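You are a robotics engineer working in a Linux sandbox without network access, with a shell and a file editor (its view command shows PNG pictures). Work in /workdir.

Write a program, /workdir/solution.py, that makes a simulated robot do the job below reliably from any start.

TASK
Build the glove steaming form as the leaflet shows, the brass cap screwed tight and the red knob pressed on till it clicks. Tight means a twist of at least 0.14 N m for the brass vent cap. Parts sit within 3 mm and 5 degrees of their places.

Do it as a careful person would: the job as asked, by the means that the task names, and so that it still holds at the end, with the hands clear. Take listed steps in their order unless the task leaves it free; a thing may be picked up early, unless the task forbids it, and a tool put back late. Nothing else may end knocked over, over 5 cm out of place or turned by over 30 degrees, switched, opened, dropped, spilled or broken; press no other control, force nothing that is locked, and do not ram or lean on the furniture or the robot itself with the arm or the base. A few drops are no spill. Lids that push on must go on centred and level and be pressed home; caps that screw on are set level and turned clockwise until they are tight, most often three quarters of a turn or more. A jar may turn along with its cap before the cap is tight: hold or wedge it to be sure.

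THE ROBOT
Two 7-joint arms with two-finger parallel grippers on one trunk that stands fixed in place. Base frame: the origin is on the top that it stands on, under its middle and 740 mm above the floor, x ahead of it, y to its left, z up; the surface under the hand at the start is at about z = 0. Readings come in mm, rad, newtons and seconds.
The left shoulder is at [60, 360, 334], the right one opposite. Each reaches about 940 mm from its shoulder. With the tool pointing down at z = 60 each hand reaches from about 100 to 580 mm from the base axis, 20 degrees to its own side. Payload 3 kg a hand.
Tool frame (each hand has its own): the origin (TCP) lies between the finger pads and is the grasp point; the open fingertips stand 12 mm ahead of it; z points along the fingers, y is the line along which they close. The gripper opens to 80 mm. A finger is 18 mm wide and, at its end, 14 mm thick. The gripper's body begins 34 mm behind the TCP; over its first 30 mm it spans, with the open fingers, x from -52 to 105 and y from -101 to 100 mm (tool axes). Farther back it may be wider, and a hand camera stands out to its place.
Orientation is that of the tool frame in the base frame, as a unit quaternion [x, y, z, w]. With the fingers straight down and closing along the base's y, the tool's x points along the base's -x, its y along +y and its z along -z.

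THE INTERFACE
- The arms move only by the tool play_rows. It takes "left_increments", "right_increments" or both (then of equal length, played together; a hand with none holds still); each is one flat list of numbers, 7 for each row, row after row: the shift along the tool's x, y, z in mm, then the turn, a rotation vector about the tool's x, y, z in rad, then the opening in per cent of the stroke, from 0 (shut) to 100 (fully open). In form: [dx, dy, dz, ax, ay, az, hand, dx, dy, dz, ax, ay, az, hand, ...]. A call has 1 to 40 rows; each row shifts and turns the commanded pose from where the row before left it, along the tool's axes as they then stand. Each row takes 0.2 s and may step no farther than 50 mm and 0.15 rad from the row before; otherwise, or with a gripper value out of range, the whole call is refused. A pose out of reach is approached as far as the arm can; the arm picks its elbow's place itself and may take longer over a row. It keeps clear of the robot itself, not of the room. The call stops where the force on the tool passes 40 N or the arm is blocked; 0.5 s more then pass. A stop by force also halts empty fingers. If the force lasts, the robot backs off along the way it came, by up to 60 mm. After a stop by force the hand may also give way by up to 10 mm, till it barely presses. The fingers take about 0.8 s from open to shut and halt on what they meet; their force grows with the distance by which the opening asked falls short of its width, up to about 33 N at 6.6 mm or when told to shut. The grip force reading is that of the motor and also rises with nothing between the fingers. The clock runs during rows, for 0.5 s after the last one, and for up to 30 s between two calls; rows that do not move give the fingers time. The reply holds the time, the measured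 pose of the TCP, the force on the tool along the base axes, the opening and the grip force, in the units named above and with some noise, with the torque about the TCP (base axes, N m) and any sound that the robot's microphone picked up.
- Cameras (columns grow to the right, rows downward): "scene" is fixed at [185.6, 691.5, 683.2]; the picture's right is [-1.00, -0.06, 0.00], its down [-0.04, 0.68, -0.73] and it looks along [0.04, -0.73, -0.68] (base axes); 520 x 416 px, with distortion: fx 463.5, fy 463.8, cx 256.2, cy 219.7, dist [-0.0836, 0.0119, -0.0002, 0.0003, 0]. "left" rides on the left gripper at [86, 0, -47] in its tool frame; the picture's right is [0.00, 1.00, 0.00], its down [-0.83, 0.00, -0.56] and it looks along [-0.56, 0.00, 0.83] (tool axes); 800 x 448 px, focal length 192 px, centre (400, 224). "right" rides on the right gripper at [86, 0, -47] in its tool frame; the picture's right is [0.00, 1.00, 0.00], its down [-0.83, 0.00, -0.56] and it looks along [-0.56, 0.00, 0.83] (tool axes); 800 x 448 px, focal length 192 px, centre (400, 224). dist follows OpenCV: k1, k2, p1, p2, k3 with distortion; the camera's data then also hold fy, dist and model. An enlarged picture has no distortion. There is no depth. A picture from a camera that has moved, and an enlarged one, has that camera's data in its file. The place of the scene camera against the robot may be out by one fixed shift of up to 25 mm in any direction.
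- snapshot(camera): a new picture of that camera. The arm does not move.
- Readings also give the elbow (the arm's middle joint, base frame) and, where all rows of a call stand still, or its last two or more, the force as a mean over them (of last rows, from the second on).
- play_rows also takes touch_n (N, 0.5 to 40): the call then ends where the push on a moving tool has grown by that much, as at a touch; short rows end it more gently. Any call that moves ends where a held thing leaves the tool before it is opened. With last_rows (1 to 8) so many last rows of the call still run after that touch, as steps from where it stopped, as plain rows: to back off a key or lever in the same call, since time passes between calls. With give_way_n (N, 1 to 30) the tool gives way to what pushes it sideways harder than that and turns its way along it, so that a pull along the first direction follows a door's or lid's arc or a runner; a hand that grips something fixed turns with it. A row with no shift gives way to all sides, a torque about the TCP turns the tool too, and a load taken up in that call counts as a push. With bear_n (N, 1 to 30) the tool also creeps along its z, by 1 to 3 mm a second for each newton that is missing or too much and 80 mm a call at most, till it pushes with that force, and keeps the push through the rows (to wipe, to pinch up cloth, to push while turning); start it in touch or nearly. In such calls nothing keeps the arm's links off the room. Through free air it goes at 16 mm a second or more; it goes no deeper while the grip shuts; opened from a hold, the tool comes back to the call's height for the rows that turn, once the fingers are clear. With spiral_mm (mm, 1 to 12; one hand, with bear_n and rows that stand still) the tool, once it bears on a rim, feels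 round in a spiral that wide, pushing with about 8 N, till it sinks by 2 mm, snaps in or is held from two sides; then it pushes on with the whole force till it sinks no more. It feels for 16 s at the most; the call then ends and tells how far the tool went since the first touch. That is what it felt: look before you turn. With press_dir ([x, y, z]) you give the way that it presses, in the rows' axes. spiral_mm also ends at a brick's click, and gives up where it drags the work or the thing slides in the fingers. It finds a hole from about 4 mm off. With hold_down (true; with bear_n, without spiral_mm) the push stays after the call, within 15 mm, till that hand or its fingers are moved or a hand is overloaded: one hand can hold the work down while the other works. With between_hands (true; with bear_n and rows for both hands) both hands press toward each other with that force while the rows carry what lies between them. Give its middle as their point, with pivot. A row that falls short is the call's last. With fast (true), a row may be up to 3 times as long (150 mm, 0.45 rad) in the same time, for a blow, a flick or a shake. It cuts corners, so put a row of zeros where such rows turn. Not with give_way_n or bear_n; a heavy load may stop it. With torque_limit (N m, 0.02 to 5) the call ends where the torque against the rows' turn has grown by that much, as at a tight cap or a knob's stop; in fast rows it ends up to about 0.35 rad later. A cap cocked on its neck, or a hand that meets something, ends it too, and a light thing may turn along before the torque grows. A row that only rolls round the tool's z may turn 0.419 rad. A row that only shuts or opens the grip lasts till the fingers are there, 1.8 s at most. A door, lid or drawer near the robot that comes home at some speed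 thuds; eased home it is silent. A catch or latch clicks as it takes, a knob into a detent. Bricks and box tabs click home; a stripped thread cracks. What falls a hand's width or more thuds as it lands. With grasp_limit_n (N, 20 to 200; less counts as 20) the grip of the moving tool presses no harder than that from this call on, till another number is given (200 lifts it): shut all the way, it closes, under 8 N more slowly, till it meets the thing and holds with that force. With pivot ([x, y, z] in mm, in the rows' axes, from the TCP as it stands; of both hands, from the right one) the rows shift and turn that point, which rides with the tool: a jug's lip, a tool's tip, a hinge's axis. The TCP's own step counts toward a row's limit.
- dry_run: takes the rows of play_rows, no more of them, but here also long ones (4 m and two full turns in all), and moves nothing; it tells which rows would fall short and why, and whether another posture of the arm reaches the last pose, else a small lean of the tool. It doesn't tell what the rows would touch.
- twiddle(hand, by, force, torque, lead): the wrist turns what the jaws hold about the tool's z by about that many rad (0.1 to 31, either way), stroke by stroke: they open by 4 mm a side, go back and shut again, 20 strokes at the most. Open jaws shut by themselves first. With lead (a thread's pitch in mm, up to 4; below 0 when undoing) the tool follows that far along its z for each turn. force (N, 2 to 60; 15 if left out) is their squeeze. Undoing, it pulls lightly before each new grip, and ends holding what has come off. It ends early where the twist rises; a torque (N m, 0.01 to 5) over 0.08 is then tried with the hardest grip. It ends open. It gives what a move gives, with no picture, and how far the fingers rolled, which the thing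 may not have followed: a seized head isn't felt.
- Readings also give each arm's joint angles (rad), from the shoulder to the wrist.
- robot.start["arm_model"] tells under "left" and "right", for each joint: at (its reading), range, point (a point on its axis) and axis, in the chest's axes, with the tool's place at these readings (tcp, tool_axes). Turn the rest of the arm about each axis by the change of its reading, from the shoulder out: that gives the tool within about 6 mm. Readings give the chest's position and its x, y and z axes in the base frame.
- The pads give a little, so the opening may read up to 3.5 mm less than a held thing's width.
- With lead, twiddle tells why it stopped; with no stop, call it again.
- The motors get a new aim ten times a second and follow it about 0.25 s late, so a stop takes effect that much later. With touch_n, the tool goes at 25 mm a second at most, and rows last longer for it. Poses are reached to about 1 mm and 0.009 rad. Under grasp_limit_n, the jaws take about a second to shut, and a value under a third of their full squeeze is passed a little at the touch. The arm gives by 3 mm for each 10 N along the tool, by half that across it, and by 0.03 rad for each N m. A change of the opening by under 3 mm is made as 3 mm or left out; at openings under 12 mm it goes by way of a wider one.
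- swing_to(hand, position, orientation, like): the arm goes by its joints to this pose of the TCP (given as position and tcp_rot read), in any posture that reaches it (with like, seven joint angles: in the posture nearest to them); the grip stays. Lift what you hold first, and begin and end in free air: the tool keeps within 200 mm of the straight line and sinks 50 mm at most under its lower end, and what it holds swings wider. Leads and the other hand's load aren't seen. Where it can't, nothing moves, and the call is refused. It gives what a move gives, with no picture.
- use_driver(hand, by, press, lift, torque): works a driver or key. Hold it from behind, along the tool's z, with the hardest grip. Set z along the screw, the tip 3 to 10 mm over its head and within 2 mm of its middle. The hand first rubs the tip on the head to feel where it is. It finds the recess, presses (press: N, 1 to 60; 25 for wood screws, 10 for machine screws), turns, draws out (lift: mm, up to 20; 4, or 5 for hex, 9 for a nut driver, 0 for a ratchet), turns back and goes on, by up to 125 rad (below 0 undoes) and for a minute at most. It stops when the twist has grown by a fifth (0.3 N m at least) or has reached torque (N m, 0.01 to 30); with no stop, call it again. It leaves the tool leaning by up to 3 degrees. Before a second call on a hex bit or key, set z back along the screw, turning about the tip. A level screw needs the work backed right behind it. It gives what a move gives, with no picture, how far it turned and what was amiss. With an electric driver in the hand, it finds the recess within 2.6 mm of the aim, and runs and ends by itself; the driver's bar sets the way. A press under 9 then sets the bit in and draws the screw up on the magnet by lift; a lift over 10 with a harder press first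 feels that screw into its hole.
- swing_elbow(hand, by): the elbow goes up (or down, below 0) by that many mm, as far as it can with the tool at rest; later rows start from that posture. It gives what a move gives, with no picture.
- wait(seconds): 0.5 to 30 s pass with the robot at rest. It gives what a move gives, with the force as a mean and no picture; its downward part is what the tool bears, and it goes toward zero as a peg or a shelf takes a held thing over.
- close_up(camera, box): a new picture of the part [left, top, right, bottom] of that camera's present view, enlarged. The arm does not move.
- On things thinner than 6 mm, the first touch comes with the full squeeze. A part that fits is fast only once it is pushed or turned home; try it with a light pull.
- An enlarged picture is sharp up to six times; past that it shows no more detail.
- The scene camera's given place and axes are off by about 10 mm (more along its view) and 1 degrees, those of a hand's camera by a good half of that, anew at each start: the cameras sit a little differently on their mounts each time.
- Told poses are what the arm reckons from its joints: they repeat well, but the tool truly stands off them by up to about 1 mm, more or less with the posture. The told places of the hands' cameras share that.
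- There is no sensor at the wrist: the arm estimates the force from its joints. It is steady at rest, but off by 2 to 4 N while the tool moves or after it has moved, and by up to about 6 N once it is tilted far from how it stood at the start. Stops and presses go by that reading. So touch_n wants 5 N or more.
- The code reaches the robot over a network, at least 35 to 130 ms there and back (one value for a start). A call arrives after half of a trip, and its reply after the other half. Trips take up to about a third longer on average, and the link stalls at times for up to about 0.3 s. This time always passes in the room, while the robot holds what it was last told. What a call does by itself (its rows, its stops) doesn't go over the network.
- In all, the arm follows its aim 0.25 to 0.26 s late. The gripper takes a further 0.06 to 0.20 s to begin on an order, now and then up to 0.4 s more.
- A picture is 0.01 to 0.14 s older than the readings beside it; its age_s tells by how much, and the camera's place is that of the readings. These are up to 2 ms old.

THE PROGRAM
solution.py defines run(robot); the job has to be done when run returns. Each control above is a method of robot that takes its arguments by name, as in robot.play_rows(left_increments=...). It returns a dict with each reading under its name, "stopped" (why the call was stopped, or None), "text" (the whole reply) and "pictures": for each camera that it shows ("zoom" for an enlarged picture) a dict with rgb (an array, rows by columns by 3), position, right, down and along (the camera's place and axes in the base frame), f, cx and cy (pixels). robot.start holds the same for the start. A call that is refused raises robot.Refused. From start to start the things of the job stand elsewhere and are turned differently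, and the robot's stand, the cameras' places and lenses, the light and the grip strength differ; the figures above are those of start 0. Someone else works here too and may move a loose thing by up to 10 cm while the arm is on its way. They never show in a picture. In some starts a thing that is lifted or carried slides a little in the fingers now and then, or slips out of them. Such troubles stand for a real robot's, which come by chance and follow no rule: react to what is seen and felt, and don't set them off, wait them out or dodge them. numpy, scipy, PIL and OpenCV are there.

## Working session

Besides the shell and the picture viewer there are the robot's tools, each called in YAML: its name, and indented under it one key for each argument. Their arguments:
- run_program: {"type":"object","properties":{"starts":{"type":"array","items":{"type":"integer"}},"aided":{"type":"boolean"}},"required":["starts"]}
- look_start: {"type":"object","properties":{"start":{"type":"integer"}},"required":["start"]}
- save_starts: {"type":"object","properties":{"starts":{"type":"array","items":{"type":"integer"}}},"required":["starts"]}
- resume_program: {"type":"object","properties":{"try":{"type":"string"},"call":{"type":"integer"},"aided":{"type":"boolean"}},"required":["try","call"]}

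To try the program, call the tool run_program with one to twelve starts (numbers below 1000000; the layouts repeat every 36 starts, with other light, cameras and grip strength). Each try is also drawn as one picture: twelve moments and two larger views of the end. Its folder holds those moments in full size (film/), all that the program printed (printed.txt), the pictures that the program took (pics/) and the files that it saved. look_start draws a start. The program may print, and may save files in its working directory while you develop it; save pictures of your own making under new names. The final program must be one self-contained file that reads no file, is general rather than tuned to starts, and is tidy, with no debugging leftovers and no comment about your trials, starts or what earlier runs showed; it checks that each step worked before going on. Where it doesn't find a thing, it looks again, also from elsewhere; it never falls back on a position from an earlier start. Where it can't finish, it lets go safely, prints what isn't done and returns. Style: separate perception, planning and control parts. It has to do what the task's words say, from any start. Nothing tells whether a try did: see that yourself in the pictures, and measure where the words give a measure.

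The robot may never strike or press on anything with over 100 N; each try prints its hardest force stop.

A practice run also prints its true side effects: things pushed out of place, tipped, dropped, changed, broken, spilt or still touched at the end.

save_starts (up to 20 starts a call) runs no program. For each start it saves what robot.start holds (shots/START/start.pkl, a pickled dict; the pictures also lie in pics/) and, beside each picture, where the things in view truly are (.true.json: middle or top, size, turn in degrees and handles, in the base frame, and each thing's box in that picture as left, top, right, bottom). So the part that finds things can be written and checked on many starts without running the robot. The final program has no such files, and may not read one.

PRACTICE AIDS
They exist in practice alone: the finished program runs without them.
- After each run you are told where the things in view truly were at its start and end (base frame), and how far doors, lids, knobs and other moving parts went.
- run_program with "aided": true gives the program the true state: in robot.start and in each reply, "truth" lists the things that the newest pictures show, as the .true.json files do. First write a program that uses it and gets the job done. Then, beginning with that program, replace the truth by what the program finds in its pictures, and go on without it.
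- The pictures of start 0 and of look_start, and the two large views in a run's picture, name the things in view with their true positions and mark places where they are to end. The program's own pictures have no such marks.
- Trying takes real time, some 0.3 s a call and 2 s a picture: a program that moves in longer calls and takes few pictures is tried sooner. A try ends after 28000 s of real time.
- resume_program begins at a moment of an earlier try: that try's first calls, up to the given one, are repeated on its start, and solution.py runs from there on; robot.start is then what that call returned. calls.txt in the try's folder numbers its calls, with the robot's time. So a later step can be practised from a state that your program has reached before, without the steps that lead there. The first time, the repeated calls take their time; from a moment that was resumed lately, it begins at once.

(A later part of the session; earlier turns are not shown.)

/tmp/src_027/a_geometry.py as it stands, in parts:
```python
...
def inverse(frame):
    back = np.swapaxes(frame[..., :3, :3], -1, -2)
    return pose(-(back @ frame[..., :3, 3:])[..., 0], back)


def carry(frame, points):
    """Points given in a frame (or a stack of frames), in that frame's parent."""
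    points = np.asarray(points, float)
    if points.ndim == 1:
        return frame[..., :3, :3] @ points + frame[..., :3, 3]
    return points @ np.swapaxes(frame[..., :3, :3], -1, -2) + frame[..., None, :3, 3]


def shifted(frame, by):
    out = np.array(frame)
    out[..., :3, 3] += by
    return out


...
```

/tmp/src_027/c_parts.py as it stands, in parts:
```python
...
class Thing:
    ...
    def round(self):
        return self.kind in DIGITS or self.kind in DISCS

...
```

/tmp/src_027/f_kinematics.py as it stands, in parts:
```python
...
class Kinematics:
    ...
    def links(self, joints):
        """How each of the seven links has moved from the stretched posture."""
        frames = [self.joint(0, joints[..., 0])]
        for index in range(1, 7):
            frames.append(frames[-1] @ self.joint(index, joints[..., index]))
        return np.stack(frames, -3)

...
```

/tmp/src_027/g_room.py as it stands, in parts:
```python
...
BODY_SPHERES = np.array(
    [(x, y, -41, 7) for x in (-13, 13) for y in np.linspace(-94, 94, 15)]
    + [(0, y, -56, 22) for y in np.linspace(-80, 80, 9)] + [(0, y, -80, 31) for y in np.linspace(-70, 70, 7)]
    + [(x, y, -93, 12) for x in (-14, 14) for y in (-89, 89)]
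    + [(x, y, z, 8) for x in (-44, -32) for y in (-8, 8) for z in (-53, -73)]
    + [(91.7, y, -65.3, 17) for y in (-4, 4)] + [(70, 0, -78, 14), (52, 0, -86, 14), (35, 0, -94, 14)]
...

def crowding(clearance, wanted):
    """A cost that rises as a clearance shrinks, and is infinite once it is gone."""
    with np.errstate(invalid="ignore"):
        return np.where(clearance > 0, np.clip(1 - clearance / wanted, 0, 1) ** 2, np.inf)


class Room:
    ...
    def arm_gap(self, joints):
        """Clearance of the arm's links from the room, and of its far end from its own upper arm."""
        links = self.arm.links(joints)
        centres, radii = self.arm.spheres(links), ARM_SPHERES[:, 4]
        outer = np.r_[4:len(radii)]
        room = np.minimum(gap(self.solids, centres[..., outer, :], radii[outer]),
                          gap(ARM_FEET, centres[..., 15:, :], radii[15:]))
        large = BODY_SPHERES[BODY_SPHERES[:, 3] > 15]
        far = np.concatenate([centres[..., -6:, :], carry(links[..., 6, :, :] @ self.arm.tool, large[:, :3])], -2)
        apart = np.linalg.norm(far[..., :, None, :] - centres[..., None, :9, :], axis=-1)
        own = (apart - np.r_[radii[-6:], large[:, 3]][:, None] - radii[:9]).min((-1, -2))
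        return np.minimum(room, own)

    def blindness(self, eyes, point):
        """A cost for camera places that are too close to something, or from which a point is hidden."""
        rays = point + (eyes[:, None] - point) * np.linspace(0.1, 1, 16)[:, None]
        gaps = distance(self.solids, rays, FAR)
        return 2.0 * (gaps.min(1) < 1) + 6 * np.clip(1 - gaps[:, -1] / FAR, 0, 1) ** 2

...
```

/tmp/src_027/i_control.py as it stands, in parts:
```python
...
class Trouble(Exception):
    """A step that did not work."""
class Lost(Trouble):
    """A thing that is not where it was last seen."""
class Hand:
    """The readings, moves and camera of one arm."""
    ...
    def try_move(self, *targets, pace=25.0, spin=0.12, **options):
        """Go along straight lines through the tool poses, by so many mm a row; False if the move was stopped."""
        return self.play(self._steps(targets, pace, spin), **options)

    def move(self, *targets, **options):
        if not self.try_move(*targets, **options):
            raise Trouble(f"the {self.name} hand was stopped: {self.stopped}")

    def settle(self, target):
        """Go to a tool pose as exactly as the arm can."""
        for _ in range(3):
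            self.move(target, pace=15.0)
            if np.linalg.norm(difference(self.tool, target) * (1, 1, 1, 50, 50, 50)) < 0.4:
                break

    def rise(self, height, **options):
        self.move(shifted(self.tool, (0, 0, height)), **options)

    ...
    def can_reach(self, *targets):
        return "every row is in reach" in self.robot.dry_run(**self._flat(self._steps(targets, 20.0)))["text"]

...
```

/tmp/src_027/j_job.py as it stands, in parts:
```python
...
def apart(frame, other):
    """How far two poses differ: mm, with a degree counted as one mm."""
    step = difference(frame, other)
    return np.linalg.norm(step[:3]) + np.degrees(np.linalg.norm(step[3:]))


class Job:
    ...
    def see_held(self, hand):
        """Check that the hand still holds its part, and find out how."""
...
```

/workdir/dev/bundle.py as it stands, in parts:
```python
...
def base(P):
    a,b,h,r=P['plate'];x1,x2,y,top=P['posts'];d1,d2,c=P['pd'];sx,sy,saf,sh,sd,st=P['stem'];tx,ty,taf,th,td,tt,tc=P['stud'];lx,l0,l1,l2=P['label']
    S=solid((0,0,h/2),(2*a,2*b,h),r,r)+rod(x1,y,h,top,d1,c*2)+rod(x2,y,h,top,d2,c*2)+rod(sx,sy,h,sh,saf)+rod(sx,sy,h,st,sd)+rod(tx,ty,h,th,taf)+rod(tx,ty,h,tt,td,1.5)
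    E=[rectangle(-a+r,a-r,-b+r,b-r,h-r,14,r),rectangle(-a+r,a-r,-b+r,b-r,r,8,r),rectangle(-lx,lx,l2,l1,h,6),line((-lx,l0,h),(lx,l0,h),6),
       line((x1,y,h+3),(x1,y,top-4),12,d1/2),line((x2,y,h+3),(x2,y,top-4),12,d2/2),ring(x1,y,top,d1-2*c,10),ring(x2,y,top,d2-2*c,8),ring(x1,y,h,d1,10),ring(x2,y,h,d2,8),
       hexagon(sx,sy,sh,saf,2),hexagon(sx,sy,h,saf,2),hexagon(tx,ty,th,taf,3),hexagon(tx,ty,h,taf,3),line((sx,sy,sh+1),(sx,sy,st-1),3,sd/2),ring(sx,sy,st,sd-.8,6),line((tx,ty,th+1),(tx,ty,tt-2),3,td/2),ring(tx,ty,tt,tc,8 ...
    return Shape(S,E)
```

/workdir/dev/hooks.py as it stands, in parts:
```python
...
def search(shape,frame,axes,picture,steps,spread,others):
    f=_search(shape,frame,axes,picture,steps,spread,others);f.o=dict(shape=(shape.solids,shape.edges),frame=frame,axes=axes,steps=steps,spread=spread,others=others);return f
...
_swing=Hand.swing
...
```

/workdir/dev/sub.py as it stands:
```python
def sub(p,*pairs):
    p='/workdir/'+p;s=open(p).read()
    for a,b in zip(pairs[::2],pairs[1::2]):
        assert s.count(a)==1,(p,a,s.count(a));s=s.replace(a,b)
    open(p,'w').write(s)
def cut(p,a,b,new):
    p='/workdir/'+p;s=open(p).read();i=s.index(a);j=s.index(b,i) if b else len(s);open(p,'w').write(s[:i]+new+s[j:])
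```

```bash
cd /workdir; cat src/j_job.py
```

```text
# =============================================================================
# Control: the job
# =============================================================================

TIGHT = 0.17                # N m: the twist that the cap has to bear, with a margin
VIEWS = ({"left": ((230, 270), (300, 0)), "right": ((300, -240), (220, -500))},
         {"left": ((330, 140), (200, -90)), "right": ((220, -170), (370, -420))})


def apart(frame, other):
    """How far two poses differ: mm, with a degree counted as one mm."""
    step = difference(frame, other)
    return np.linalg.norm(step[:3]) + np.degrees(np.linalg.norm(step[3:]))


class Job:
    """Builds the form step by step, one hand at a time."""

    def __init__(self, robot):
        self.hands = {name: Hand(robot, name) for name in HANDS}
        self.world, self.done, self.surveys, self.lost = World(), 0, 0, True
        self.planner = Planner(self.world, {name: hand.arm for name, hand in self.hands.items()})
        self.active = self.hands[HANDS[0]]

    # ---- getting about

    def other(self, hand):
        return self.hands[HANDS[hand.name == HANDS[0]]]

    def swing(self, hand, joints):
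        """Go to a posture by a clear way; False if there is none."""
        if np.abs(hand.joints - joints).max() < 0.02:
            return True
        other = self.other(hand)
        room = Room(hand.arm, self.world.solids() + arm_solids(other.arm, other.joints))
        way = room.route(hand.joints, joints, hand.width, hand.load)
        for stop in way or ():
            hand.swing(stop)
        return way is not None

    def park(self, hand):
        joints = self.planner.parks[hand.name]
        return np.abs(hand.joints - joints).max() < 0.2 or self.swing(hand, joints)

    def travel(self, hand, joints):
        other = self.other(hand)
        parked = self.park(other) or self.park(hand) and self.park(other)
        self.active, self.planner.favourite = hand, hand.name
        if not (parked and self.swing(hand, joints)):
            raise Trouble(f"there is no clear way for the {hand.name} arm")

    # ---- looking

    def prepare(self):
        """Lift the hands over the leaflet and find their cameras' true places."""
        for hand in self.hands.values():
            hand.order = 100.0
            hand.rise(max(0.0, 400 - hand.tool[2, 3]))
        for hand in self.hands.values():
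            for _ in range(4):
                if hand.calibrate():
                    break
                hand.move(hand.tool @ pose(rotation=turn(Z, 0.4 * hand.arm.side)))
            else:
                raise Trouble(f"the {hand.name} camera does not show its fingers")

    def survey(self):
        """Look over the whole table, from other places than the last time."""
        views, places = {}, VIEWS[self.surveys % len(VIEWS)]
        self.surveys += 1
        for hand in (self.active, self.other(self.active)):
            hand.own_view.frame = hand.own_view.tool @ hand.mount
            views[hand] = [hand.own_view]
            for x, y in places[hand.name]:
                self.travel(hand, self.planner.viewpoint(hand.name, x, y))
                views[hand].append(hand.overview())
        wanted = [kind for kind, _, _ in STEPS[len(self.world.mounted):]]
        for hand in self.hands.values():
            if hand.part:
                wanted.remove(hand.part.kind)
        missing = self.world.update(list(views.values()), wanted)
        if missing:
            raise Lost(f"the {missing[0]} was not found")
        for hand in views:
            hand.mount = hand.own_view.mount
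        self.lost = False

    def see(self, hand, thing):
        """Look closely at a thing on the table."""
        if thing is self.world.base:
            return self.see_form(hand, (0, POST_ROW, PALM_FOOT))
        picture = hand.look(carry(thing.frame, thing.shape.edges[:, :3]), 16, hand.jaws)
        found = find_on_table(thing, picture, self.world.solids(thing))
        if found.share < CLEAR:
            raise Lost(f"the {thing.kind} is not where it was")
        thing.frame = found.frame

    def see_form(self, hand, seat):
        """Look closely at the form around one place on it, or at all of it if little shows there."""
        world, shape = self.world, self.world.form(self.done)
        unsure = [each for part in world.mounted[self.done:] for rise in (0, 10) for each in placed(pose(rise * Z), part.solids)]
        hiding = hand.holding + unsure + world.solids(world.base, *world.mounted)
        for span in (40, 110):
            picture = hand.look(carry(world.base.frame, seat + grid((-span, span), (-span, span), (0, 30))), 14, hand.jaws)
            found = find_on_table(world.base, picture, hiding, shape)
            if found.share > 0.8 * CLEAR and found.count > 35:
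                return world.move(world.base, found.frame)
        if len(visible_edges(shape, world.base.frame, picture, hiding)[0]) > 60:
            raise Lost("the base is not where it was")

    def see_held(self, hand):
        """Check that the hand still holds its part, and find out how."""
        part = hand.part
        if not hand.has_part:
            raise Lost(f"the {part.kind} is not in the fingers")
        picture = hand.look(carry(hand.held, part.shape.edges[:, :3]), 12)
        found = find_in_hand(part, hand.held, picture, hand.jaws + self.world.solids())
        if found.share > 0.8 * CLEAR:
            hand.grip = hand.grip.at(inverse(found.frame) @ picture.tool)

    def see_seated(self, part, seat):
        """How far a part on the form stands proud of its place; infinite if that does not show from here."""
        hand = self.active
        if np.linalg.norm(hand.tool[:3, 3] - part.middle) > 170:
            return np.inf
        hand.open_to(80)
        self.see_form(hand, seat)
        picture = hand.look(carry(part.frame, part.shape.edges[:, :3]), 16)
        found = find_seated(part, picture, hand.jaws + self.world.solids(part))
        step = found.frame[:3, 3] - part.frame[:3, 3]
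        return step[2] if found.share > CLEAR and np.linalg.norm(step[:2]) < 2.5 else np.inf

    # ---- handling a part

    def let_go(self, hand):
        hand.open_to(min(hand.grip.width + 12, hand.grip.opening))
        hand.part = hand.grip = None

    def grasp(self, plan):
        """Shut the fingers on a thing; False if it stands otherwise than planned for. A way that fails is not tried again."""
        hand, thing, grip, planned = self.hands[plan.hand], plan.thing, plan.grip, plan.thing.frame
        self.planner.banned.add((hand.name, grip))
        hand.open_to(80)
        self.travel(hand, plan.pick.joints)
        self.see(hand, thing)
        if apart(planned, thing.frame) > 2.5:
            self.planner.banned.remove((hand.name, grip))
            return False
        tool = thing.frame @ inverse(planned) @ plan.pick.tool
        if not hand.can_reach(shifted(tool, HOVER * Z), tool):
            return False
        hand.open_to(grip.opening)
        hand.move(shifted(tool, (HOVER - 5) * Z))
        if not hand.try_move(shifted(tool, 2 * Z), pace=5.0, touch_n=10):
            raise Lost(f"something is in the way to the {thing.kind}")
        hand.settle(tool)
        hand.shut()
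        for _ in range(2 * (grip.start is not grip.tool)):
            hand.open_to(grip.width + 6)
            hand.shut()
        if not -4.5 < hand.width - grip.width < 3:
            raise Lost(f"the {thing.kind} did not come between the fingers")
        hand.grip = grip.at(grip.tool @ inverse(tool) @ hand.tool)
        self.planner.banned.remove((hand.name, grip))
        return True

    def lift(self, hand, part):
        self.world.loose.remove(part)
        hand.part, hand.tries = part, 0
        hand.rise(HOVER, pace=15.0)

    def drag(self, hand, thing, frame):
        """Drag the gripped base or rack to a pose."""
        self.planner.dragged.add(thing.kind)
        if not hand.try_move(frame @ hand.grip.tool, pace=3.0, spin=0.03):
            raise Lost(f"the {thing.kind} does not slide")
        self.let_go(hand)
        self.world.move(thing, frame)
        hand.rise(HOVER)
        self.lost = True

    def lower(self, hand, frame, travel):
        """Lower the held part toward a pose till it touches; returns how far above that it stopped."""
        hand.settle(shifted(frame @ hand.grip.tool, (travel + 4) * Z))
        grip = hand.grip
        self.see_held(hand)
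        if apart(grip.tool, hand.grip.tool) > 3:
            raise Trouble(f"the {hand.part.kind} slid in the fingers")
        tool = frame @ hand.grip.tool
        hand.settle(shifted(tool, (travel + 3) * Z))
        if hand.try_move(shifted(tool, (travel - 4) * Z), pace=1.0, touch_n=8) and travel:
            hand.try_move(shifted(tool, -4 * Z), pace=2.0, touch_n=8)
        if not hand.has_part:
            raise Lost(f"the {hand.part.kind} left the fingers")
        return hand.held[2, 3] - frame[2, 3]

    def set_aside(self, hand, goal=None):
        """Put the held part down on the table."""
        self.see_held(hand)
        part = hand.part
        station = self.planner.put_down(hand.name, part, hand.grip, hand.joints, goal)
        if station.cost == np.inf:
            raise Trouble(f"there is no place to put the {part.kind} down")
        self.travel(hand, station.joints)
        self.see_held(hand)
        self.lower(hand, station.part, 0.0)
        part.frame = station.part
        self.let_go(hand)
        self.world.loose.append(part)
        hand.rise(station.rise + 15)
        self.planner.banned.clear()

    def mount(self, hand, seat, travel):
        """Bring the held part onto its post or into its socket; put it down if this grip will not do."""
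        self.see_held(hand)
        part, grip, base = hand.part, hand.grip, self.world.base.frame
        station = place_station(self.planner.room(hand.name), part, grip, self.planner.goal(seat, travel), hand.joints)
        hand.tries += 1
        if station.cost == np.inf or hand.tries > 4:
            return self.set_aside(hand)
        self.travel(hand, station.joints)
        self.see_held(hand)
        self.see_form(hand, seat)
        if max(apart(grip.tool, hand.grip.tool), apart(base, self.world.base.frame)) > 3:
            return
        frame = self.world.base.frame @ inverse(base) @ station.part
        proud = self.lower(hand, frame, travel)
        if proud > travel - 2.5:
            hand.bear(10, spiral_mm=3)
            proud = hand.held[2, 3] - frame[2, 3]
        if not hand.has_part or not -3.3 < proud < travel - 2.5:
            raise Trouble(f"the {part.kind} did not go on")
        if proud > 1.5 and part.kind not in DISCS:
            hand.try_move(shifted(frame @ hand.grip.tool, -8 * Z), pace=2.0, touch_n=22)
        self.let_go(hand)
        part.frame = self.world.base.frame @ pose(seat)
        self.world.mounted.append(part)
        hand.move(shifted(frame @ grip.tool, station.rise * Z))

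    # ---- making a part fast

    def hover(self, part, seat, find):
        """Bring a hand over a part on the form, to the station that find gives for its room."""
        choices = [(find(self.planner.room(name, part), part, hand.joints), hand) for name, hand in self.hands.items()]
        station, hand = min(choices, key=lambda choice: choice[0].cost + (choice[1] is not self.active))
        if station.cost == np.inf:
            raise Trouble(f"no hand can get at the {part.kind} on the form")
        before = self.world.base.frame
        hand.open_to(80)
        self.travel(hand, station.joints)
        self.see_form(hand, seat)
        if apart(before, self.world.base.frame) > 3:
            raise Trouble("the base has moved")
        station.tool = self.world.base.frame @ inverse(before) @ station.tool
        return hand, station

    def screw(self, cap, seat):
        """Turn the cap clockwise, stroke by stroke, till it bears the twist."""
        hand, station = self.hover(cap, seat, screw_station)
        hand.open_to(40)
        hand.move(shifted(station.tool, 25 * Z), shifted(station.tool, 3 * Z), pace=5.0, touch_n=10)
        for turned in np.arange(0, 11 * np.pi, station.stroke):
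            start = shifted(station.tool, max(0.0, 3 - 0.2 * turned) * Z)
            hand.move(start)
            if hand.twiddle(station.stroke) and turned < 8.5 * np.pi:
                continue
            hand.move(start)
            if self.bears_twist(hand):
                hand.rise(station.rise)
                return
        raise Trouble("the cap does not get tight")

    def bears_twist(self, hand):
        """Twist the cap with the hardest grip; what the wrist is rid of as the jaws open is the twist that it bore."""
        hand.shut()
        if abs(hand.width - DISCS["cap"] + 1) > 3:
            raise Trouble("the cap is not in the fingers")
        hand.move(hand.tool @ pose(rotation=turn(Z, 0.15)), spin=0.03)
        hand.wait()
        twist = hand.twist
        hand.open_to(40)
        return twist - hand.twist >= TIGHT

    def press(self, part, seat):
        """Feel for a part with the fingertips and, unless it is the cap, press it home.

        Returns how far it then stands proud, and whether it clicked."""
        hand, station = self.hover(part, seat, press_station)
        hand.open_to(station.opening)
        hand.move(shifted(station.tool, 20 * Z))
        if hand.try_move(shifted(station.tool, -5 * Z), pace=1.5, touch_n=7):
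            self.world.mounted.remove(part)
            self.world.fallen.add(part.kind)
            raise Lost(f"the {part.kind} is not on the form")
        heard = hand.heard
        if part.kind != "cap" and not heard:
            hand.bear(29)
            heard = hand.heard
            if not heard and hand.tool[2, 3] - station.tool[2, 3] > 1.5:
                hand.try_move(shifted(hand.tool, -8 * Z), pace=0.7, touch_n=9)
                heard = hand.heard
        proud = hand.tool[2, 3] - station.tool[2, 3]
        hand.try_move(shifted(station.tool, (station.rise + 10) * Z))
        return proud, "snap" in heard or "click" in heard

    def fasten(self, part, seat):
        """Screw or press a part home as it needs, and check by sight or by touch that it is."""
        proud, clicked = np.inf if part.kind == "knob" else self.see_seated(part, seat), False
        if part.kind == "cap":
            if proud == np.inf:
                self.press(part, seat)
            self.screw(part, seat)
            proud = self.see_seated(part, seat)
        if proud > 2:
            proud, clicked = self.press(part, seat)
        if proud > (3 if clicked else 2):
            raise Trouble(f"the {part.kind} is not home")

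    # ---- the steps

    def fetch(self, part, seat, travel):
        """Take up a part, or first move it or something else so that it can be taken."""
        plan = self.planner.plan(part, seat, travel)
        if not plan.hand:
            self.planner.banned.clear()
            raise Lost(f"no hand can get at the {part.kind}")
        if not self.grasp(plan):
            return
        if plan.thing.kind not in RESTS:
            return self.drag(self.active, plan.thing, plan.goal.frame)
        self.lift(self.active, plan.thing)
        if not plan.goal.final:
            self.set_aside(self.active, plan.goal)

    def advance(self):
        """Do the next piece of the present step."""
        kind, seat, travel = STEPS[self.done]
        world, hand = self.world, next((hand for hand in self.hands.values() if hand.part), None)
        part = next((thing for thing in world.loose if thing.kind == kind), None)
        if self.lost:
            self.survey()
        elif len(world.mounted) > self.done:
            self.fasten(world.mounted[-1], seat)
            self.done += 1
            self.planner.banned.clear()
        elif hand and hand.part.kind == kind:
            self.mount(hand, seat, travel)
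        elif hand:
            self.set_aside(hand)
        elif part:
            self.fetch(part, seat, travel)
        else:
            world.fallen.add(kind)
            raise Lost(f"no {kind} was found")

    def back_off(self):
        """After a trouble: note what has left the fingers, and take the active hand straight up, out of the work."""
        for hand in self.hands.values():
            if hand.part and not hand.has_part:
                self.world.fallen.add(hand.part.kind)
                self.let_go(hand)
                self.lost = True
        hand = self.active
        if not hand.part and hand.width > 5 and hand.order == 0:
            hand.open_to(hand.width + 10)
        for _ in range(8):
            if self.planner.room(hand.name).swing_gap(hand.joints[None], hand.width, hand.load)[0] > 15 and hand.tool[2, 3] > 70:
                break
            hand.try_move(shifted(hand.tool, 25 * Z), pace=10.0)

    def build(self):
        self.prepare()
        for step in range(len(STEPS)):
            troubles = 0
            for _ in range(60):
                try:
                    self.advance()
                except Trouble as trouble:
                    troubles += 1
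                    if troubles > 10:
                        raise
                    print(f"Trying again: {trouble}.")
                    self.lost = self.lost or isinstance(trouble, Lost) or troubles % 3 == 0
                    self.back_off()
                if self.done > step:
                    break
            else:
                raise Trouble(f"the {STEPS[step][0]} does not get to its place")

    def finish(self):
        """Put down whatever is still held, and take the hands out of the way."""
        for hand in (self.active, self.other(self.active)):
            try:
                if hand.part:
                    self.set_aside(hand)
                self.park(hand)
            except Trouble as trouble:
                print(f"The {hand.name} hand is not clear: {trouble}.")


def run(robot):
    job = Job(robot)
    try:
        job.build()
        print("The form is built.")
    except (Trouble, robot.Refused) as trouble:
        print(f"Stopped: {trouble}. Not done: {', '.join(kind for kind, _, _ in STEPS[job.done:])}.")
        job.back_off()
    job.finish()
```

```bash
cd /workdir; cat dev/hooks.py dev/sim.py dev/env.py dev/stub.py dev/sub.py dev/log.sh dev/simall.sh dev/top.py dev/t_up.py
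```

```text
# dev-only logging around the real program
import traceback,functools
DEG=np.array([1,1,1,57.3,57.3,57.3]);ST={'t':0,'n':0,'truth':{}}
_note=Hand._note
def note(s,r):
    ST['t']=r['time'];ST['F']=r[s.name+'_force'];ok=_note(s,r)
    if s.stopped and 'as much as was asked' not in s.stopped or 'heard' in r['text']: print(f"    t={r['time']:.0f} {s.name[0]} {s.tool[:3,3].round()} F={ST['F']} w={s.width} heard={s.heard!r}",(s.stopped or '')[:90])
    return ok
Hand._note=note
_search=search
def search(shape,frame,axes,picture,steps,spread,others):
    f=_search(shape,frame,axes,picture,steps,spread,others);f.o=dict(shape=(shape.solids,shape.edges),frame=frame,axes=axes,steps=steps,spread=spread,others=others);return f
def logged(fn):
    def g(thing,*a):
        f=fn(thing,*a);who=sys._getframe(1).f_code.co_name
        if who=='adjust_cameras': return f
        frame,pic=a[:2] if who=='see_held' else (thing.frame,a[0]);axes=f.o['axes'];ST['n']+=1
        d=difference(axes,f.frame@inverse(frame)@axes)*DEG
        print(f"    #{ST['n']} {who[4:]} {' '.join(f'{v:.1f}' for v in d)} s{f.share:.2f} n{f.count}")
        pickle.dump({**f.o,'frame':frame,'kind':thing.kind,'who':who,'found':f.frame,'share':f.share,'pic':dump(pic)},open(f"s{ST['n']:03d}.pkl",'wb'));return f
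    return g
find_on_table,find_in_hand,find_seated=map(logged,(find_on_table,find_in_hand,find_seated))
def dump(p): return dict(png=cv2.imencode('.png',p.rgb.astype(np.uint8))[1],blocked=cv2.imencode('.png',p.blocked.astype(np.uint8))[1],tool=p.tool,frame=p.frame,focal=p.focal,centre=p.centre)
def trace(cls,name,fmt=lambda r,*a:''):
    f=getattr(cls,name)
    @functools.wraps(f)
    def g(*a,**k):
        t=time.process_time();t0=ST['t'];r=f(*a,**k);print(f"t={t0:.0f}..{ST['t']:.0f} cpu {time.process_time()-t:.1f} {name}",fmt(r,*a));return r
    setattr(cls,name,g)
tilt=lambda g:f'{np.degrees(np.arctan2(np.hypot(*g.tool[2,:2])*np.sign(g.tool[2,0]),-g.tool[2,2])):.0f}'+'*'*(g.start is not g.tool)
trace(Planner,'plan',lambda r,*a:f'== {r.thing.kind} {r.thing.rest.replace("upright","")} {r.hand} tilt {tilt(r.grip)} cost {r.cost:.1f} final {r.goal.final}' if r.hand else 'none')
trace(Job,'grasp',lambda r,j,*a:f'{r} w={j.active.width}');trace(Job,'lower',lambda r,*a:f'proud {r:.1f}');trace(Job,'screw');trace(Job,'press',lambda r,*a:f'{r[0]:.1f} {r[1]}');trace(Job,'survey');trace(Job,'set_aside');trace(Job,'drag')
trace(Job,'see_seated',lambda r,j,p,s:f'{p.kind} {r:.1f}')
trace(Hand,'calibrate',lambda r,h:f'{r} {difference(MOUNT,h.mount)*DEG}')
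_swing=Hand.swing
def swing(s,j,halvings=2):
    if halvings==1: print('    swing refused',end=' ')
    return _swing(s,j,halvings)
Hand.swing=swing
_can=Hand.can_reach
def can_reach(s,*T):
    ok=_can(s,*T)
    if not ok: print('    noreach',T[-1][:3,3],T[-1][:3,0],s.joints,s.robot.dry_run(**s._flat(s._steps(T,20.)))['text'][:200])
    return ok
Hand.can_reach=can_reach
_open=Hand.open_to
def open_to(s,w,**o):
    a=s.twist;_open(s,w,**o)
    if w==40: print(f'tw{a-s.twist:.2f}',end=' ')
Hand.open_to=open_to
_shot=Hand._shot
def shot(s,l,t,z):
    if not ST.get('aided'): return _shot(s,l,t,z)
    class R:
        def close_up(_,**k):
            r=rob.close_up(**k)
            for x in r['truth']: ST['truth'][x['name'],tuple(x['centre'])]=x
            return r
    rob=s.robot;s.robot=R()
    try: return _shot(s,l,t,z)
    finally: s.robot=rob
Hand._shot=shot
_survey=Job.survey
def survey(j): ST['truth']={};_survey(j)
Job.survey=survey
_update=World.update
def update(w,views,wanted):
    pictures=[p for v in views for p in v[1:]]
    ST['sv']=ST.get('sv',0)+1;T=list(ST['truth'].values())
    pickle.dump(dict(pics=[(dump(p),None) for p in pictures],truth=T,close=[(dump(v[0]),len(v)-1) for v in views],wanted=wanted,base=w.base and w.base.frame,mounted=[(t.kind,t.frame) for t in w.mounted]),open(f"survey{ST['sv']}.pkl",'wb'))
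    m=_update(w,views,wanted);left=list(wanted);tr=from_truth(T)[0];err=[]
    for t in w.loose+([w.base] if w.base else []):
        if t.kind in left: left.remove(t.kind)
        e=min([np.linalg.norm(x.middle-t.middle) for x in tr if x.kind==t.kind],default=0)
        if e>4+6*(t.kind=='leaflet'): err.append(f'{t.kind} e{e:.0f}')
    pickle.dump(dict(loose=[(t.kind,t.frame) for t in w.loose],base=w.base and w.base.frame,clutter=w.clutter,spots=w.spots,mounted=len(w.mounted)),open(f"world{ST['sv']}.pkl",'wb'))
    if left+m+err: print('  SURVEY missing',left+m,err)
    return m
World.update=update
_run=run
def run(robot):
    ST['aided']='truth' in robot.start;keep=sys.stdout;sys.stdout=open('log.txt','w',buffering=1)
    try: _run(robot)
    except Exception: print(traceback.format_exc()[-1500:]);print('EXC',file=keep)
    finally: sys.stdout=keep
    L=open('log.txt').read().split('\n');print(' / '.join(l[l.find('Trying')+14:][:60] if 'Trying' in l else l[:150] for l in L if 'Trying' in l or l.startswith(('Stopped','The '))))
# offline kinematic run of Job: python dev/sim.py [-m SEED] [-v] layouts...
exec(open('/workdir/dev/env.py').read());exec(open('/workdir/dev/truth.py').read())
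from lay import things
from collections import Counter
import io,contextlib,traceback
def layout(s):
    for f in sorted(glob.glob(f'/workdir/runs/*/survey1.pkl'))[::-1]:
        if int(f.split('/')[-2].split('start')[1])%36==s:
            T=pickle.load(open(f,'rb'))['truth']
            if T and len(from_truth(T)[0])==12: return from_truth(T)
    T,C=from_truth(things(s));have=Counter(t.kind for t in T)
    if not have['rack']:
        F=[t.frame for t in T if t.kind in('medium finger','long finger')];T.append(Thing('rack',pose(np.mean([f[:3,3] for f in F],0)*(1,1,0),F[0][:3,:3])))
    for k in('cap','knob','short finger'):
        if not have[k]: T.append(Thing(k,pose((500,-60,0))))
    return T,C
class Stuck(Exception): pass
class Refused(Exception): pass
class Fake:
    Refused=Refused
    def __init__(s,n):
        s.start=pickle.load(open(f'/workdir/shots/{n}/start.pkl','rb'));s.r={k:v for k,v in s.start.items() if k!='pictures'};s.arm={h:Kinematics(s.start,h) for h in HANDS};s.short=[]
        for h in HANDS: s.set(h,np.array(s.r[h+'_joint angles']))
    def set(s,h,q):
        T=s.arm[h].forward(q);s.r.update({h+'_position':T[:3,3],h+'_tcp_rot':Rotation.from_matrix(T[:3,:3]).as_quat(),h+'_joint angles':q});return dict(s.r)
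    def go(s,k):
        h=[h for h in HANDS if h+'_increments' in k][0];rows=np.reshape(k[h+'_increments'],(-1,7));a=s.arm[h];q=np.array(s.r[h+'_joint angles']);T=a.forward(q);ok=True
        for r in rows:
            if np.any(r[:6]):
                T=T@nudge(r[:6]);p=a.follow(q[None],T[None],3)[0]
                if np.isnan(p).any() or a.slack(p)<0: ok=False
                if not np.isnan(p).any(): q=p
        return h,q,ok,rows[-1,6]
    def play_rows(s,**k):
        h,q,ok,w=s.go(k);s.r[h+'_grip_width']=w*.8 if w else s.r[h+'_grip_width']
        if not ok: s.short.append(sys._getframe(5).f_code.co_name)
        return s.set(h,q)
    def dry_run(s,**k): return dict(text='every row is in reach' if s.go(k)[2] else 'no')
    def swing_to(s,hand,like,**k): return s.set(hand,np.array(like))
    def wait(s,**k): return dict(s.r)
Hand.calibrate=lambda s:True;Hand.overview=lambda s:None;Hand.twiddle=lambda s,a:False
tl=lambda g:f'{np.degrees(np.arctan2(np.hypot(*g.tool[2,:2])*np.sign(g.tool[2,0]),-g.tool[2,2])):.0f}'+'*'*(g.start is not g.tool)
_plan=Planner.plan
def plan(s,part,*a):
    r=_plan(s,part,*a)
    if not r.hand: raise Stuck(f'no plan for {part.kind} {part.rest} {part.middle.round()}')
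    if r.cost>6 or not r.goal.final or VERB: print(f"{r.thing.kind[:3]}{'' if r.goal.final else '>'}{r.hand[0]}{tl(r.grip)}:{r.cost:.0f}")
    ST['w']=r.grip.width;return r
Planner.plan=plan;ST={}
_shut=Hand.shut
def shut(s,*a): _shut(s);s.width=s.robot.r[s.name+'_grip_width']=ST['w']
Hand.shut=shut;Hand.has_part=True
class Sim(Job):
    move=None
    def survey(s,look=True):
        for hand in (s.active,s.other(s.active))*look:
            for x,y in VIEWS[s.surveys%2][hand.name]: s.travel(hand,s.planner.viewpoint(hand.name,x,y))
        if not s.surveys:
            T,C=s.truth;w=s.world;w.base=[t for t in T if t.kind=='base'][0];w.loose=[t for t in T if t is not w.base]
            w.clutter=FAR_SIDE+[b for f,h,_,_ in C for b in solid((f[0,3]+20,f[1,3],22.5),(2*(np.abs(f[:3,:3])@h)[0]+50,2*(np.abs(f[:3,:3])@h)[1]+8,45),15)]
            w.spots=grid(np.arange(200,480,20),np.arange(-440,341,20),[15])
        s.surveys+=1;s.lost=False
    def see(s,hand,thing):
        if s.move and s.move(s,thing): raise Lost('moved')
    def see_form(s,*a): pass
    def see_held(s,*a): pass
    def see_seated(s,*a): return np.inf if FEEL else 0
    def lower(s,hand,frame,travel):
        hand.settle(shifted(frame@hand.grip.tool,(0,0,travel+4)));hand.move(frame@hand.grip.tool);return 0
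    def bears_twist(s,h): return True
    def press(s,part,seat):
        hand,st=s.hover(part,seat,press_station);hand.move(st.tool);hand.rise(55);return 0,True
FEEL='FEEL' in os.environ
def mover(seed):
    R=np.random.default_rng(seed);kind=STEPS[R.integers(9)][0];st={}
    def f(job,thing):
        if st or thing.kind!=kind or thing.frame[2,3]>1 and thing.upright or thing.kind not in RESTS: return
        st[0]=1;S=job.world.solids(thing)+POLE+ARM_FEET;old=thing.frame
        for _ in range(200):
            d=R.uniform(40,100)*turn(Z,R.uniform(0,7))@X;m=thing.middle*(1,1,0);F=pose(m+d,turn(Z,R.uniform(-.5,.5)))@pose(-m)@old
            if distance(S,carry(F,thing.shape.edges[:,:3]),50).min()>22 and 60<F[0,3]<560: thing.frame=F;print(f'moved {kind} to {F[:2,3].round()}');return True
    return f
def simulate(n,seed=None,prep=None):
    rob=Fake(n);job=Sim(rob);job.truth=layout(n);job.move=seed is not None and mover(seed*100+n);out=io.StringIO();t=time.time()
    if prep: prep(job)
    with contextlib.redirect_stdout(out):
        try: job.build();res='ok'
        except (Trouble,Stuck) as e: res=f'FAIL {STEPS[job.done][0]}: {e}'
        job.finish()
    L=[l.replace('Trying again: ','!')[:44] for l in out.getvalue().split('\n') if l];L=[l for k,l in enumerate(L) if not k or l!=L[k-1]]
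    print(n,res,f'{time.time()-t:.0f}s',' '.join(L)[:260],set(rob.short) or '',flush=True);return job
VERB='-v' in sys.argv
if __name__=='__main__':
    A=[a for a in sys.argv[1:] if a!='-v'];seed=None
    if A[0]=='-m': seed=int(A[1]);A=A[2:]
    for n in map(int,A): simulate(n,seed)
import sys,glob,pickle,time,os
sys.path.insert(0,'/workdir/dev')
for _f in sorted(glob.glob('/workdir/src/*.py')): exec(compile(open(_f).read(),_f,'exec'))
from mont import mont
np.set_printoptions(precision=2,suppress=True,linewidth=170)
def overlay(pic,shape,frame,others=(),scale=1.0,im=None):
    if im is None: im=cv2.resize(pic.rgb[...,::-1].astype(np.uint8),None,fx=scale,fy=scale,interpolation=cv2.INTER_CUBIC)
    pts,tan=visible_edges(shape,frame,pic,others)
    if not len(pts): return im
    px,n=pic.across(carry(frame,pts),tan@frame[:3,:3].T)
    d,w=find_edges(pic,px,n,2)
    for p,dd,ww in zip(px,d,w):
        cv2.circle(im,tuple(np.round(((p+.5)*scale-.5)*8).astype(int)),10,(0,255,0) if abs(dd)<1.3 and ww>.3 else (255,0,255),-1,cv2.LINE_AA,3)
    return im
def load_pic(d):
    p=Picture.__new__(Picture);rgb=cv2.imdecode(d['png'],1)
    Picture.__init__(p,dict(right=X,down=Y,along=Z,f=d['focal'],cx=d['centre'][0]+.5,cy=d['centre'][1]+.5,rgb=rgb),np.zeros(3),np.eye(4));p.tool,p.frame=d['tool'],d['frame']
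    if 'blocked' in d: p.blocked=cv2.imdecode(d['blocked'],0)>0
    return p
def load_fit(run,n):
    o=pickle.load(open(f'/workdir/runs/{run}/s{n:03d}.pkl','rb'));o['shape']=Shape(o['shape'][0],[o['shape'][1]]);o['pic']=load_pic(o['pic']);return o
USE_TRUTH=True
exec(open('/workdir/dev/env.py').read());exec(open('/workdir/dev/truth.py').read());exec(compile(open('/workdir/dev/hooks.py').read(),'hooks','exec'))
def sub(p,*pairs):
    p='/workdir/'+p;s=open(p).read()
    for a,b in zip(pairs[::2],pairs[1::2]):
        assert s.count(a)==1,(p,a,s.count(a));s=s.replace(a,b)
    open(p,'w').write(s)
def cut(p,a,b,new):
    p='/workdir/'+p;s=open(p).read();i=s.index(a);j=s.index(b,i) if b else len(s);open(p,'w').write(s[:i]+new+s[j:])
#!/bin/bash
# short view of a run's log: only poor or large fits, and the steps
python - "$@" <<'PY'
import sys,re
for d in sys.argv[1:]:
    out=[]
    for l in open(f'/workdir/runs/{d}/log.txt'):
        l=l.rstrip();m=re.search(r'#(\d+) (\w*) (.*) s([\d.]+) n(\d+)',l)
        if m:
            v=[abs(float(x)) for x in m[3].split()]
            if float(m[4])<.62 or max(v)>2.2: out.append(l.strip())
            elif l.startswith('tw'): out.append(l.split('#')[0].strip())
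        elif re.search(r'calibrate True|grasp True|see_seated \w.* -?[01]\.|lower proud -?0\.',l): continue
        else: out.append(re.sub(r't=(\d+)\.\.(\d+) cpu [\d.]+ ',r'@\2 ',l.strip()).replace('final True','').replace('plan == ','\n  ').replace(' finger',''))
    print('##',d,' | '.join(out)[:3500])
PY
#!/bin/bash
cd /workdir; export OMP_NUM_THREADS=1 OPENBLAS_NUM_THREADS=1
seq 0 35 | xargs -P2 -n1 python dev/sim.py "$@" > /tmp/sim.txt 2>&1; sort -n /tmp/sim.txt -o /tmp/sim.txt
__name__='x';exec(open('/workdir/dev/sim.py').read())
def top(T,C,title,k=.55,extra=()):
    im=np.full((int(720*k),int(1100*k),3),255,np.uint8);P=lambda p:np.stack([(480-p[...,1])*k,(680-p[...,0])*k],-1).astype(np.int32)
    col={'base':(255,0,0),'cuff':(0,128,0),'palm':(128,0,128),'knob':(0,0,255),'cap':(0,160,220),'thumb':(160,160,0),'short finger':(0,0,0)}
    for y in(355,-355): cv2.circle(im,P(np.array([61,y])).tolist(),int(99*k),(170,170,170));cv2.circle(im,P(np.array([61,y])).tolist(),int(78*k),(120,120,120))
    for c,S in [((150,150,150),C+POLE[:3])]+[(col.get(t.kind,(110,110,110)),t.solids) for t in T]:
        for f,h,_,_ in S: cv2.polylines(im,[cv2.convexHull(P(carry(f,grid(*zip(-h,h)))))],True,c)
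    for p in extra: cv2.circle(im,P(np.array(p)).tolist(),2,(0,0,255),-1)
    cv2.putText(im,title,(3,16),0,.6,(0,0,0));cv2.rectangle(im,(0,0),im.shape[1::-1],(0,0,0),2);return im
if len(sys.argv)>1: mont([top(*layout(int(n)),n,.45) for n in sys.argv[1:]],'dev/m.png',3)
exec(open('/workdir/dev/env.py').read());exec(open('/workdir/dev/sv.py').read());exec(open('/workdir/dev/truth.py').read())
_chk=Survey.check;LOG=[]
def chk(*a): r=_chk(*a);LOG.append(r);return r
Survey.check=chk
ims=[]
for arg in sys.argv[1:]:
    run,_,n=arg.partition(':');n=int(n or 1)
    o=load_survey(run,n);T,C=from_truth(o['truth']);w=World();t0=time.time()
    if o['base'] is not None: w.base=Thing('base',o['base']);w.mounted=[Thing(*m) for m in o['mounted']]
    LOG.clear();miss=w.update([[c]+P for c,P in load_views(run,o)],o['wanted']);S=Survey(o['pics']);out=[]
    sh={id(t):s for s,t in LOG}
    for t in w.loose+[w.base]*bool(w.base):
        c=[x for x in T if x.kind==t.kind];e=min([np.linalg.norm(x.middle-t.middle) for x in c],default=-1)
        a=min([np.degrees(angle_between(x.frame[:3,2*t.round],t.frame[:3,2*t.round])) for x in c],default=0)
        out.append(f"{t.kind[:3]} {sh.get(id(t),max([s for s,x in LOG if x.kind=='base']))*100:.0f}"+(f" e{e:.0f}" if e>2 or e<0 else '')+(f" a{a:.0f}" if a>2 and t.kind!='rack' else ''))
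    left=list(o['wanted'])
    for t in w.loose:
        if t.kind in left: left.remove(t.kind)
    far=[f'{s:.2f}{t.kind[:3]}{int(t.upright)}@'+min(w.loose+[w.base],key=lambda u:distance(u.solids,t.middle[None])[0]).kind[:3] for s,t in LOG if s>.4 and t.kind not in('base','rack','leaflet') and all(np.linalg.norm(t.middle-u.middle)>1 for u in w.loose)]
    print(arg[4:],' '.join(out),'MISSING' if miss+left else '',miss+left or '',sorted(far)[::-1][:2],f'{time.time()-t0:.0f}s')
    im=cv2.cvtColor((S.bare*100+S.top*60).T.copy(),cv2.COLOR_GRAY2BGR)
    for col,sol in(((0,0,255),w.clutter),((0,255,255),C),((0,255,0),[s for t in w.loose+[w.base] for s in t.solids])):
        for f,h,_,_ in sol: cv2.polylines(im,[cv2.convexHull(((carry(f,grid(*zip(-h,h)))[:,:2]-CORNER)/CELL)[:,::-1].astype(np.int32))],True,col,1)
    ims.append(cv2.resize(im,None,fx=.6,fy=.6,interpolation=cv2.INTER_AREA))
mont(ims,'dev/m.png',4)
```

```bash
cd /workdir; grep -h -A1 "noreach" runs/027_*/log.txt | cut -c1-420 | head -12; echo; grep -c "swing refused" runs/027_*/log.txt; grep -h "Refused\|refused" -r runs/027_start18/calls.txt | cut -c1-300 | head -5; sed -n 1,12p runs/027_start18/calls.txt | cut -c1-200
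```

```text
    noreach [ 151.91 -453.88   17.41] [-0.64 -0.    0.77] [-2.11  0.89  1.34  2.84 -1.02  1.72  0.46] right hand would fall short: row 1, 2, 3, 4, 5, 6 (row 1: the arm would meet the robot's body; short by 12.0 mm and 0.052 rad; another posture of the arm reaches the last pose)
t=24..50 cpu 0.2 grasp False w=80.0
--
    noreach [ 152.3  -453.61   19.88] [-0.64 -0.    0.77] [-2.32  1.7   1.31  2.83 -1.31  2.4   0.88] right hand would fall short: row 1, 2 (row 1: the arm would meet the robot's body; short by 8.0 mm and 0.07 rad; another posture of the arm reaches the last pose)
t=50..94 cpu 0.2 grasp False w=80.0
--
    noreach [ 192.67 -350.42   17.41] [-0.45  0.45  0.77] [-1.64 -1.13  1.73  2.89  1.16  1.83 -0.56] right hand would fall short: row 1 (row 1: the arm would meet the robot's body; short by 17.0 mm and 0.035 rad; another posture of the arm reaches the last pose)
t=87..132 cpu 0.1 grasp False w=79.8
--
    noreach [ 192.72 -350.39   19.89] [-0.45  0.45  0.77] [-1.64 -1.13  1.73  2.89  1.16  1.83 -0.56] right hand would fall short: row 1 (row 1: the arm would meet the robot's body; short by 16.0 mm and 0.035 rad; no clear posture reaches the last pose from here; it does with the tool turned by [-0.12
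t=132..168 cpu 0.1 grasp False w=79.8
--

runs/027_start0/log.txt:3
runs/027_start11/log.txt:0
runs/027_start14/log.txt:0
runs/027_start15/log.txt:12
runs/027_start16/log.txt:4
runs/027_start17/log.txt:0
runs/027_start18/log.txt:4
runs/027_start21/log.txt:1
runs/027_start24/log.txt:1
runs/027_start30/log.txt:1
runs/027_start31/log.txt:0
runs/027_start35/log.txt:0
1 1.8 s play_rows
2 3.0 s play_rows
3 3.0 s close_up
4 3.8 s close_up
5 7.2 s swing_to
6 9.2 s swing_to
7 9.3 s close_up
8 9.3 s close_up
9 9.4 s close_up
10 9.5 s close_up
11 11.5 s swing_to
12 11.6 s close_up
```

```bash
cd /workdir; cat > /tmp/e1.py <<'EOF'
import sys; sys.path.insert(0,'/workdir/dev')
from sub import *
cut('src/g_room.py','''        large = BODY_SPHERES[BODY_SPHERES[:, 3] > 15]''','''    def blindness''','''        large = BODY_SPHERES[BODY_SPHERES[:, 3] > 15]
        far = np.concatenate([centres[..., -6:, :], carry(links[..., 6, :, :] @ self.arm.tool, large[:, :3])], -2)
        own = sphere_gap(far, np.r_[radii[-6:], large[:, 3]], centres[..., :9, :], radii[:9])
        folded = sphere_gap(centres[..., 18:24, :], radii[18:24] + 13, centres[..., :4, :], radii[:4])
        return np.minimum(room, np.minimum(own, folded))

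''')
sub('src/g_room.py','''def crowding(''','''def sphere_gap(centres, radii, others, other_radii):
    lengths = np.linalg.norm(centres[..., :, None, :] - others[..., None, :, :], axis=-1)
    return (lengths - radii[:, None] - other_radii).min((-1, -2))


def crowding(''','''and of its far end from its own upper arm.''','''and of its far end and forearm from its own upper arm.''')
sub('src/i_control.py','''    def rise(self, height''','''    def ease(self, target, pace=5.0):
        """Go down to a tool pose, feeling for anything in the way; False if something is."""
        if not self.try_move(shifted(target, Z), pace=pace, touch_n=10):
            return False
        self.settle(target)
        return True

    def rise(self, height''')
sub('src/j_job.py','''        if not hand.try_move(shifted(tool, 2 * Z), pace=5.0, touch_n=10):
            raise Lost(f"something is in the way to the {thing.kind}")
        hand.settle(tool)
''','''        if not hand.ease(tool):
            raise Lost(f"something is in the way to the {thing.kind}")
''','''        hand.settle(shifted(frame @ hand.grip.tool, (travel + 4) * Z))
        grip = hand.grip
        self.see_held(hand)
        if apart(grip.tool, hand.grip.tool) > 3:
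            raise Trouble(f"the {hand.part.kind} slid in the fingers")
        tool = frame @ hand.grip.tool
        hand.settle(shifted(tool, (travel + 3) * Z))
''','''        grip, above = hand.grip, shifted(frame, (travel + 4) * Z)
        hand.move(shifted(above @ grip.tool, 22 * Z))
        free = hand.ease(above @ grip.tool, 4.0)
        self.see_held(hand)
        if not free or apart(grip.tool, hand.grip.tool) > 3:
            hand.rise(20)
            raise Trouble(f"the {hand.part.kind} slid in the fingers")
        tool = frame @ hand.grip.tool
        hand.settle(shifted(tool, (travel + 3) * Z))
''','''        frame = self.world.base.frame @ inverse(base) @ station.part
''','''        frame = self.world.base.frame @ inverse(base) @ station.part
        if not hand.can_reach(frame @ hand.grip.tool):
            raise Lost(f"the {hand.name} arm does not reach the {part.kind}'s place from this side")
''')
sub('dev/hooks.py','''_swing=Hand.swing
def swing(s,j,halvings=2):
    if halvings==1: print('    swing refused',end=' ')
    return _swing(s,j,halvings)
''','''_swing=Hand.swing
def swing(s,j,halvings=2):
    rob=s.robot
    if halvings<2: return _swing(s,j,halvings)
    class R:
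        Refused=rob.Refused
        def __getattr__(_,k): return getattr(rob,k)
        def swing_to(_,**k):
            try: return rob.swing_to(**k)
            except rob.Refused as e: print('  REF',s.name[0],s.joints,np.array(k['like']),np.array(k['position']).round(),str(e)[:200]);raise
    s.robot=R()
    try: _swing(s,j,halvings)
    finally: s.robot=rob
    if np.abs(s.joints-j).max()>.25: print('  OFF',s.name[0],j,s.joints)
''')
sub('dev/log.sh',"elif re.search(r'calibrate True|","elif re.search(r'  REF |  OFF |calibrate True|")
EOF
python /tmp/e1.py; export OMP_NUM_THREADS=1 OPENBLAS_NUM_THREADS=1; time dev/simall.sh; cut -c1-170 /tmp/sim.txt
```

```text
0 ok 51s cap>r55*:11 knor15:8 
1 ok 22s cuf>l60:6 
2 ok 12s  
3 ok 20s thur-90:9 
4 ok 11s  
5 ok 33s thu>l90:8 thul75:8 
6 ok 16s !the right arm does not reach the cuff's pla 
7 ok 24s thu>l-110:7 
8 ok 21s cufr0:6 thul-60*:7 {'mount'}
9 ok 34s cuf>l15:5 thu>l125*:9 
10 ok 18s thu>l125:7 
11 ok 15s thur60*:9 
12 ok 13s  
13 ok 43s thu>l-110:6 capl53:7 
14 ok 43s thu>r-110*:17 
15 FAIL cuff: the right arm does not reach the cuff's place from this side 154s lon>r75:5 rac>r45:13 capl50*:9 knor53:7 !the right arm does not reach the cuff's pla 
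16 ok 19s kno>r-15:9 cufr-30:6 thul-60*:6 
17 FAIL medium finger: there is no place to put the medium finger down 42s cuf>l45:3 bas>l-30:7 pall-30:8 thur-60:8 !the left arm does not reach the medium fing !there is
18 ok 21s thu>l-60:7 
19 ok 24s thur-52:14 {'mount'}
20 ok 14s cufr-45:8 thur75:6 
21 ok 55s pal>r0:1 cufr-45:8 
22 ok 25s cuf>l60:9 
23 ok 17s thu>r90:6 
24 ok 15s thur90:9 
25 ok 19s thul-60:9 
26 ok 48s thu>l90:13 
27 ok 16s cufr15:7 
28 ok 26s thu>l110*:8 thur-52:15 
29 ok 8s  
30 ok 26s thu>l-60*:8 thur-52:15 
31 ok 18s thu>r125:5 
32 ok 5s  
33 ok 16s capl-30*:8 thur60*:6 
34 ok 46s thur60:8 thul-52:9 
35 ok 38s med>r-52:4 thu>r-75*:8 
real	8m49.639s
user	16m44.185s
sys	0m6.140s
```

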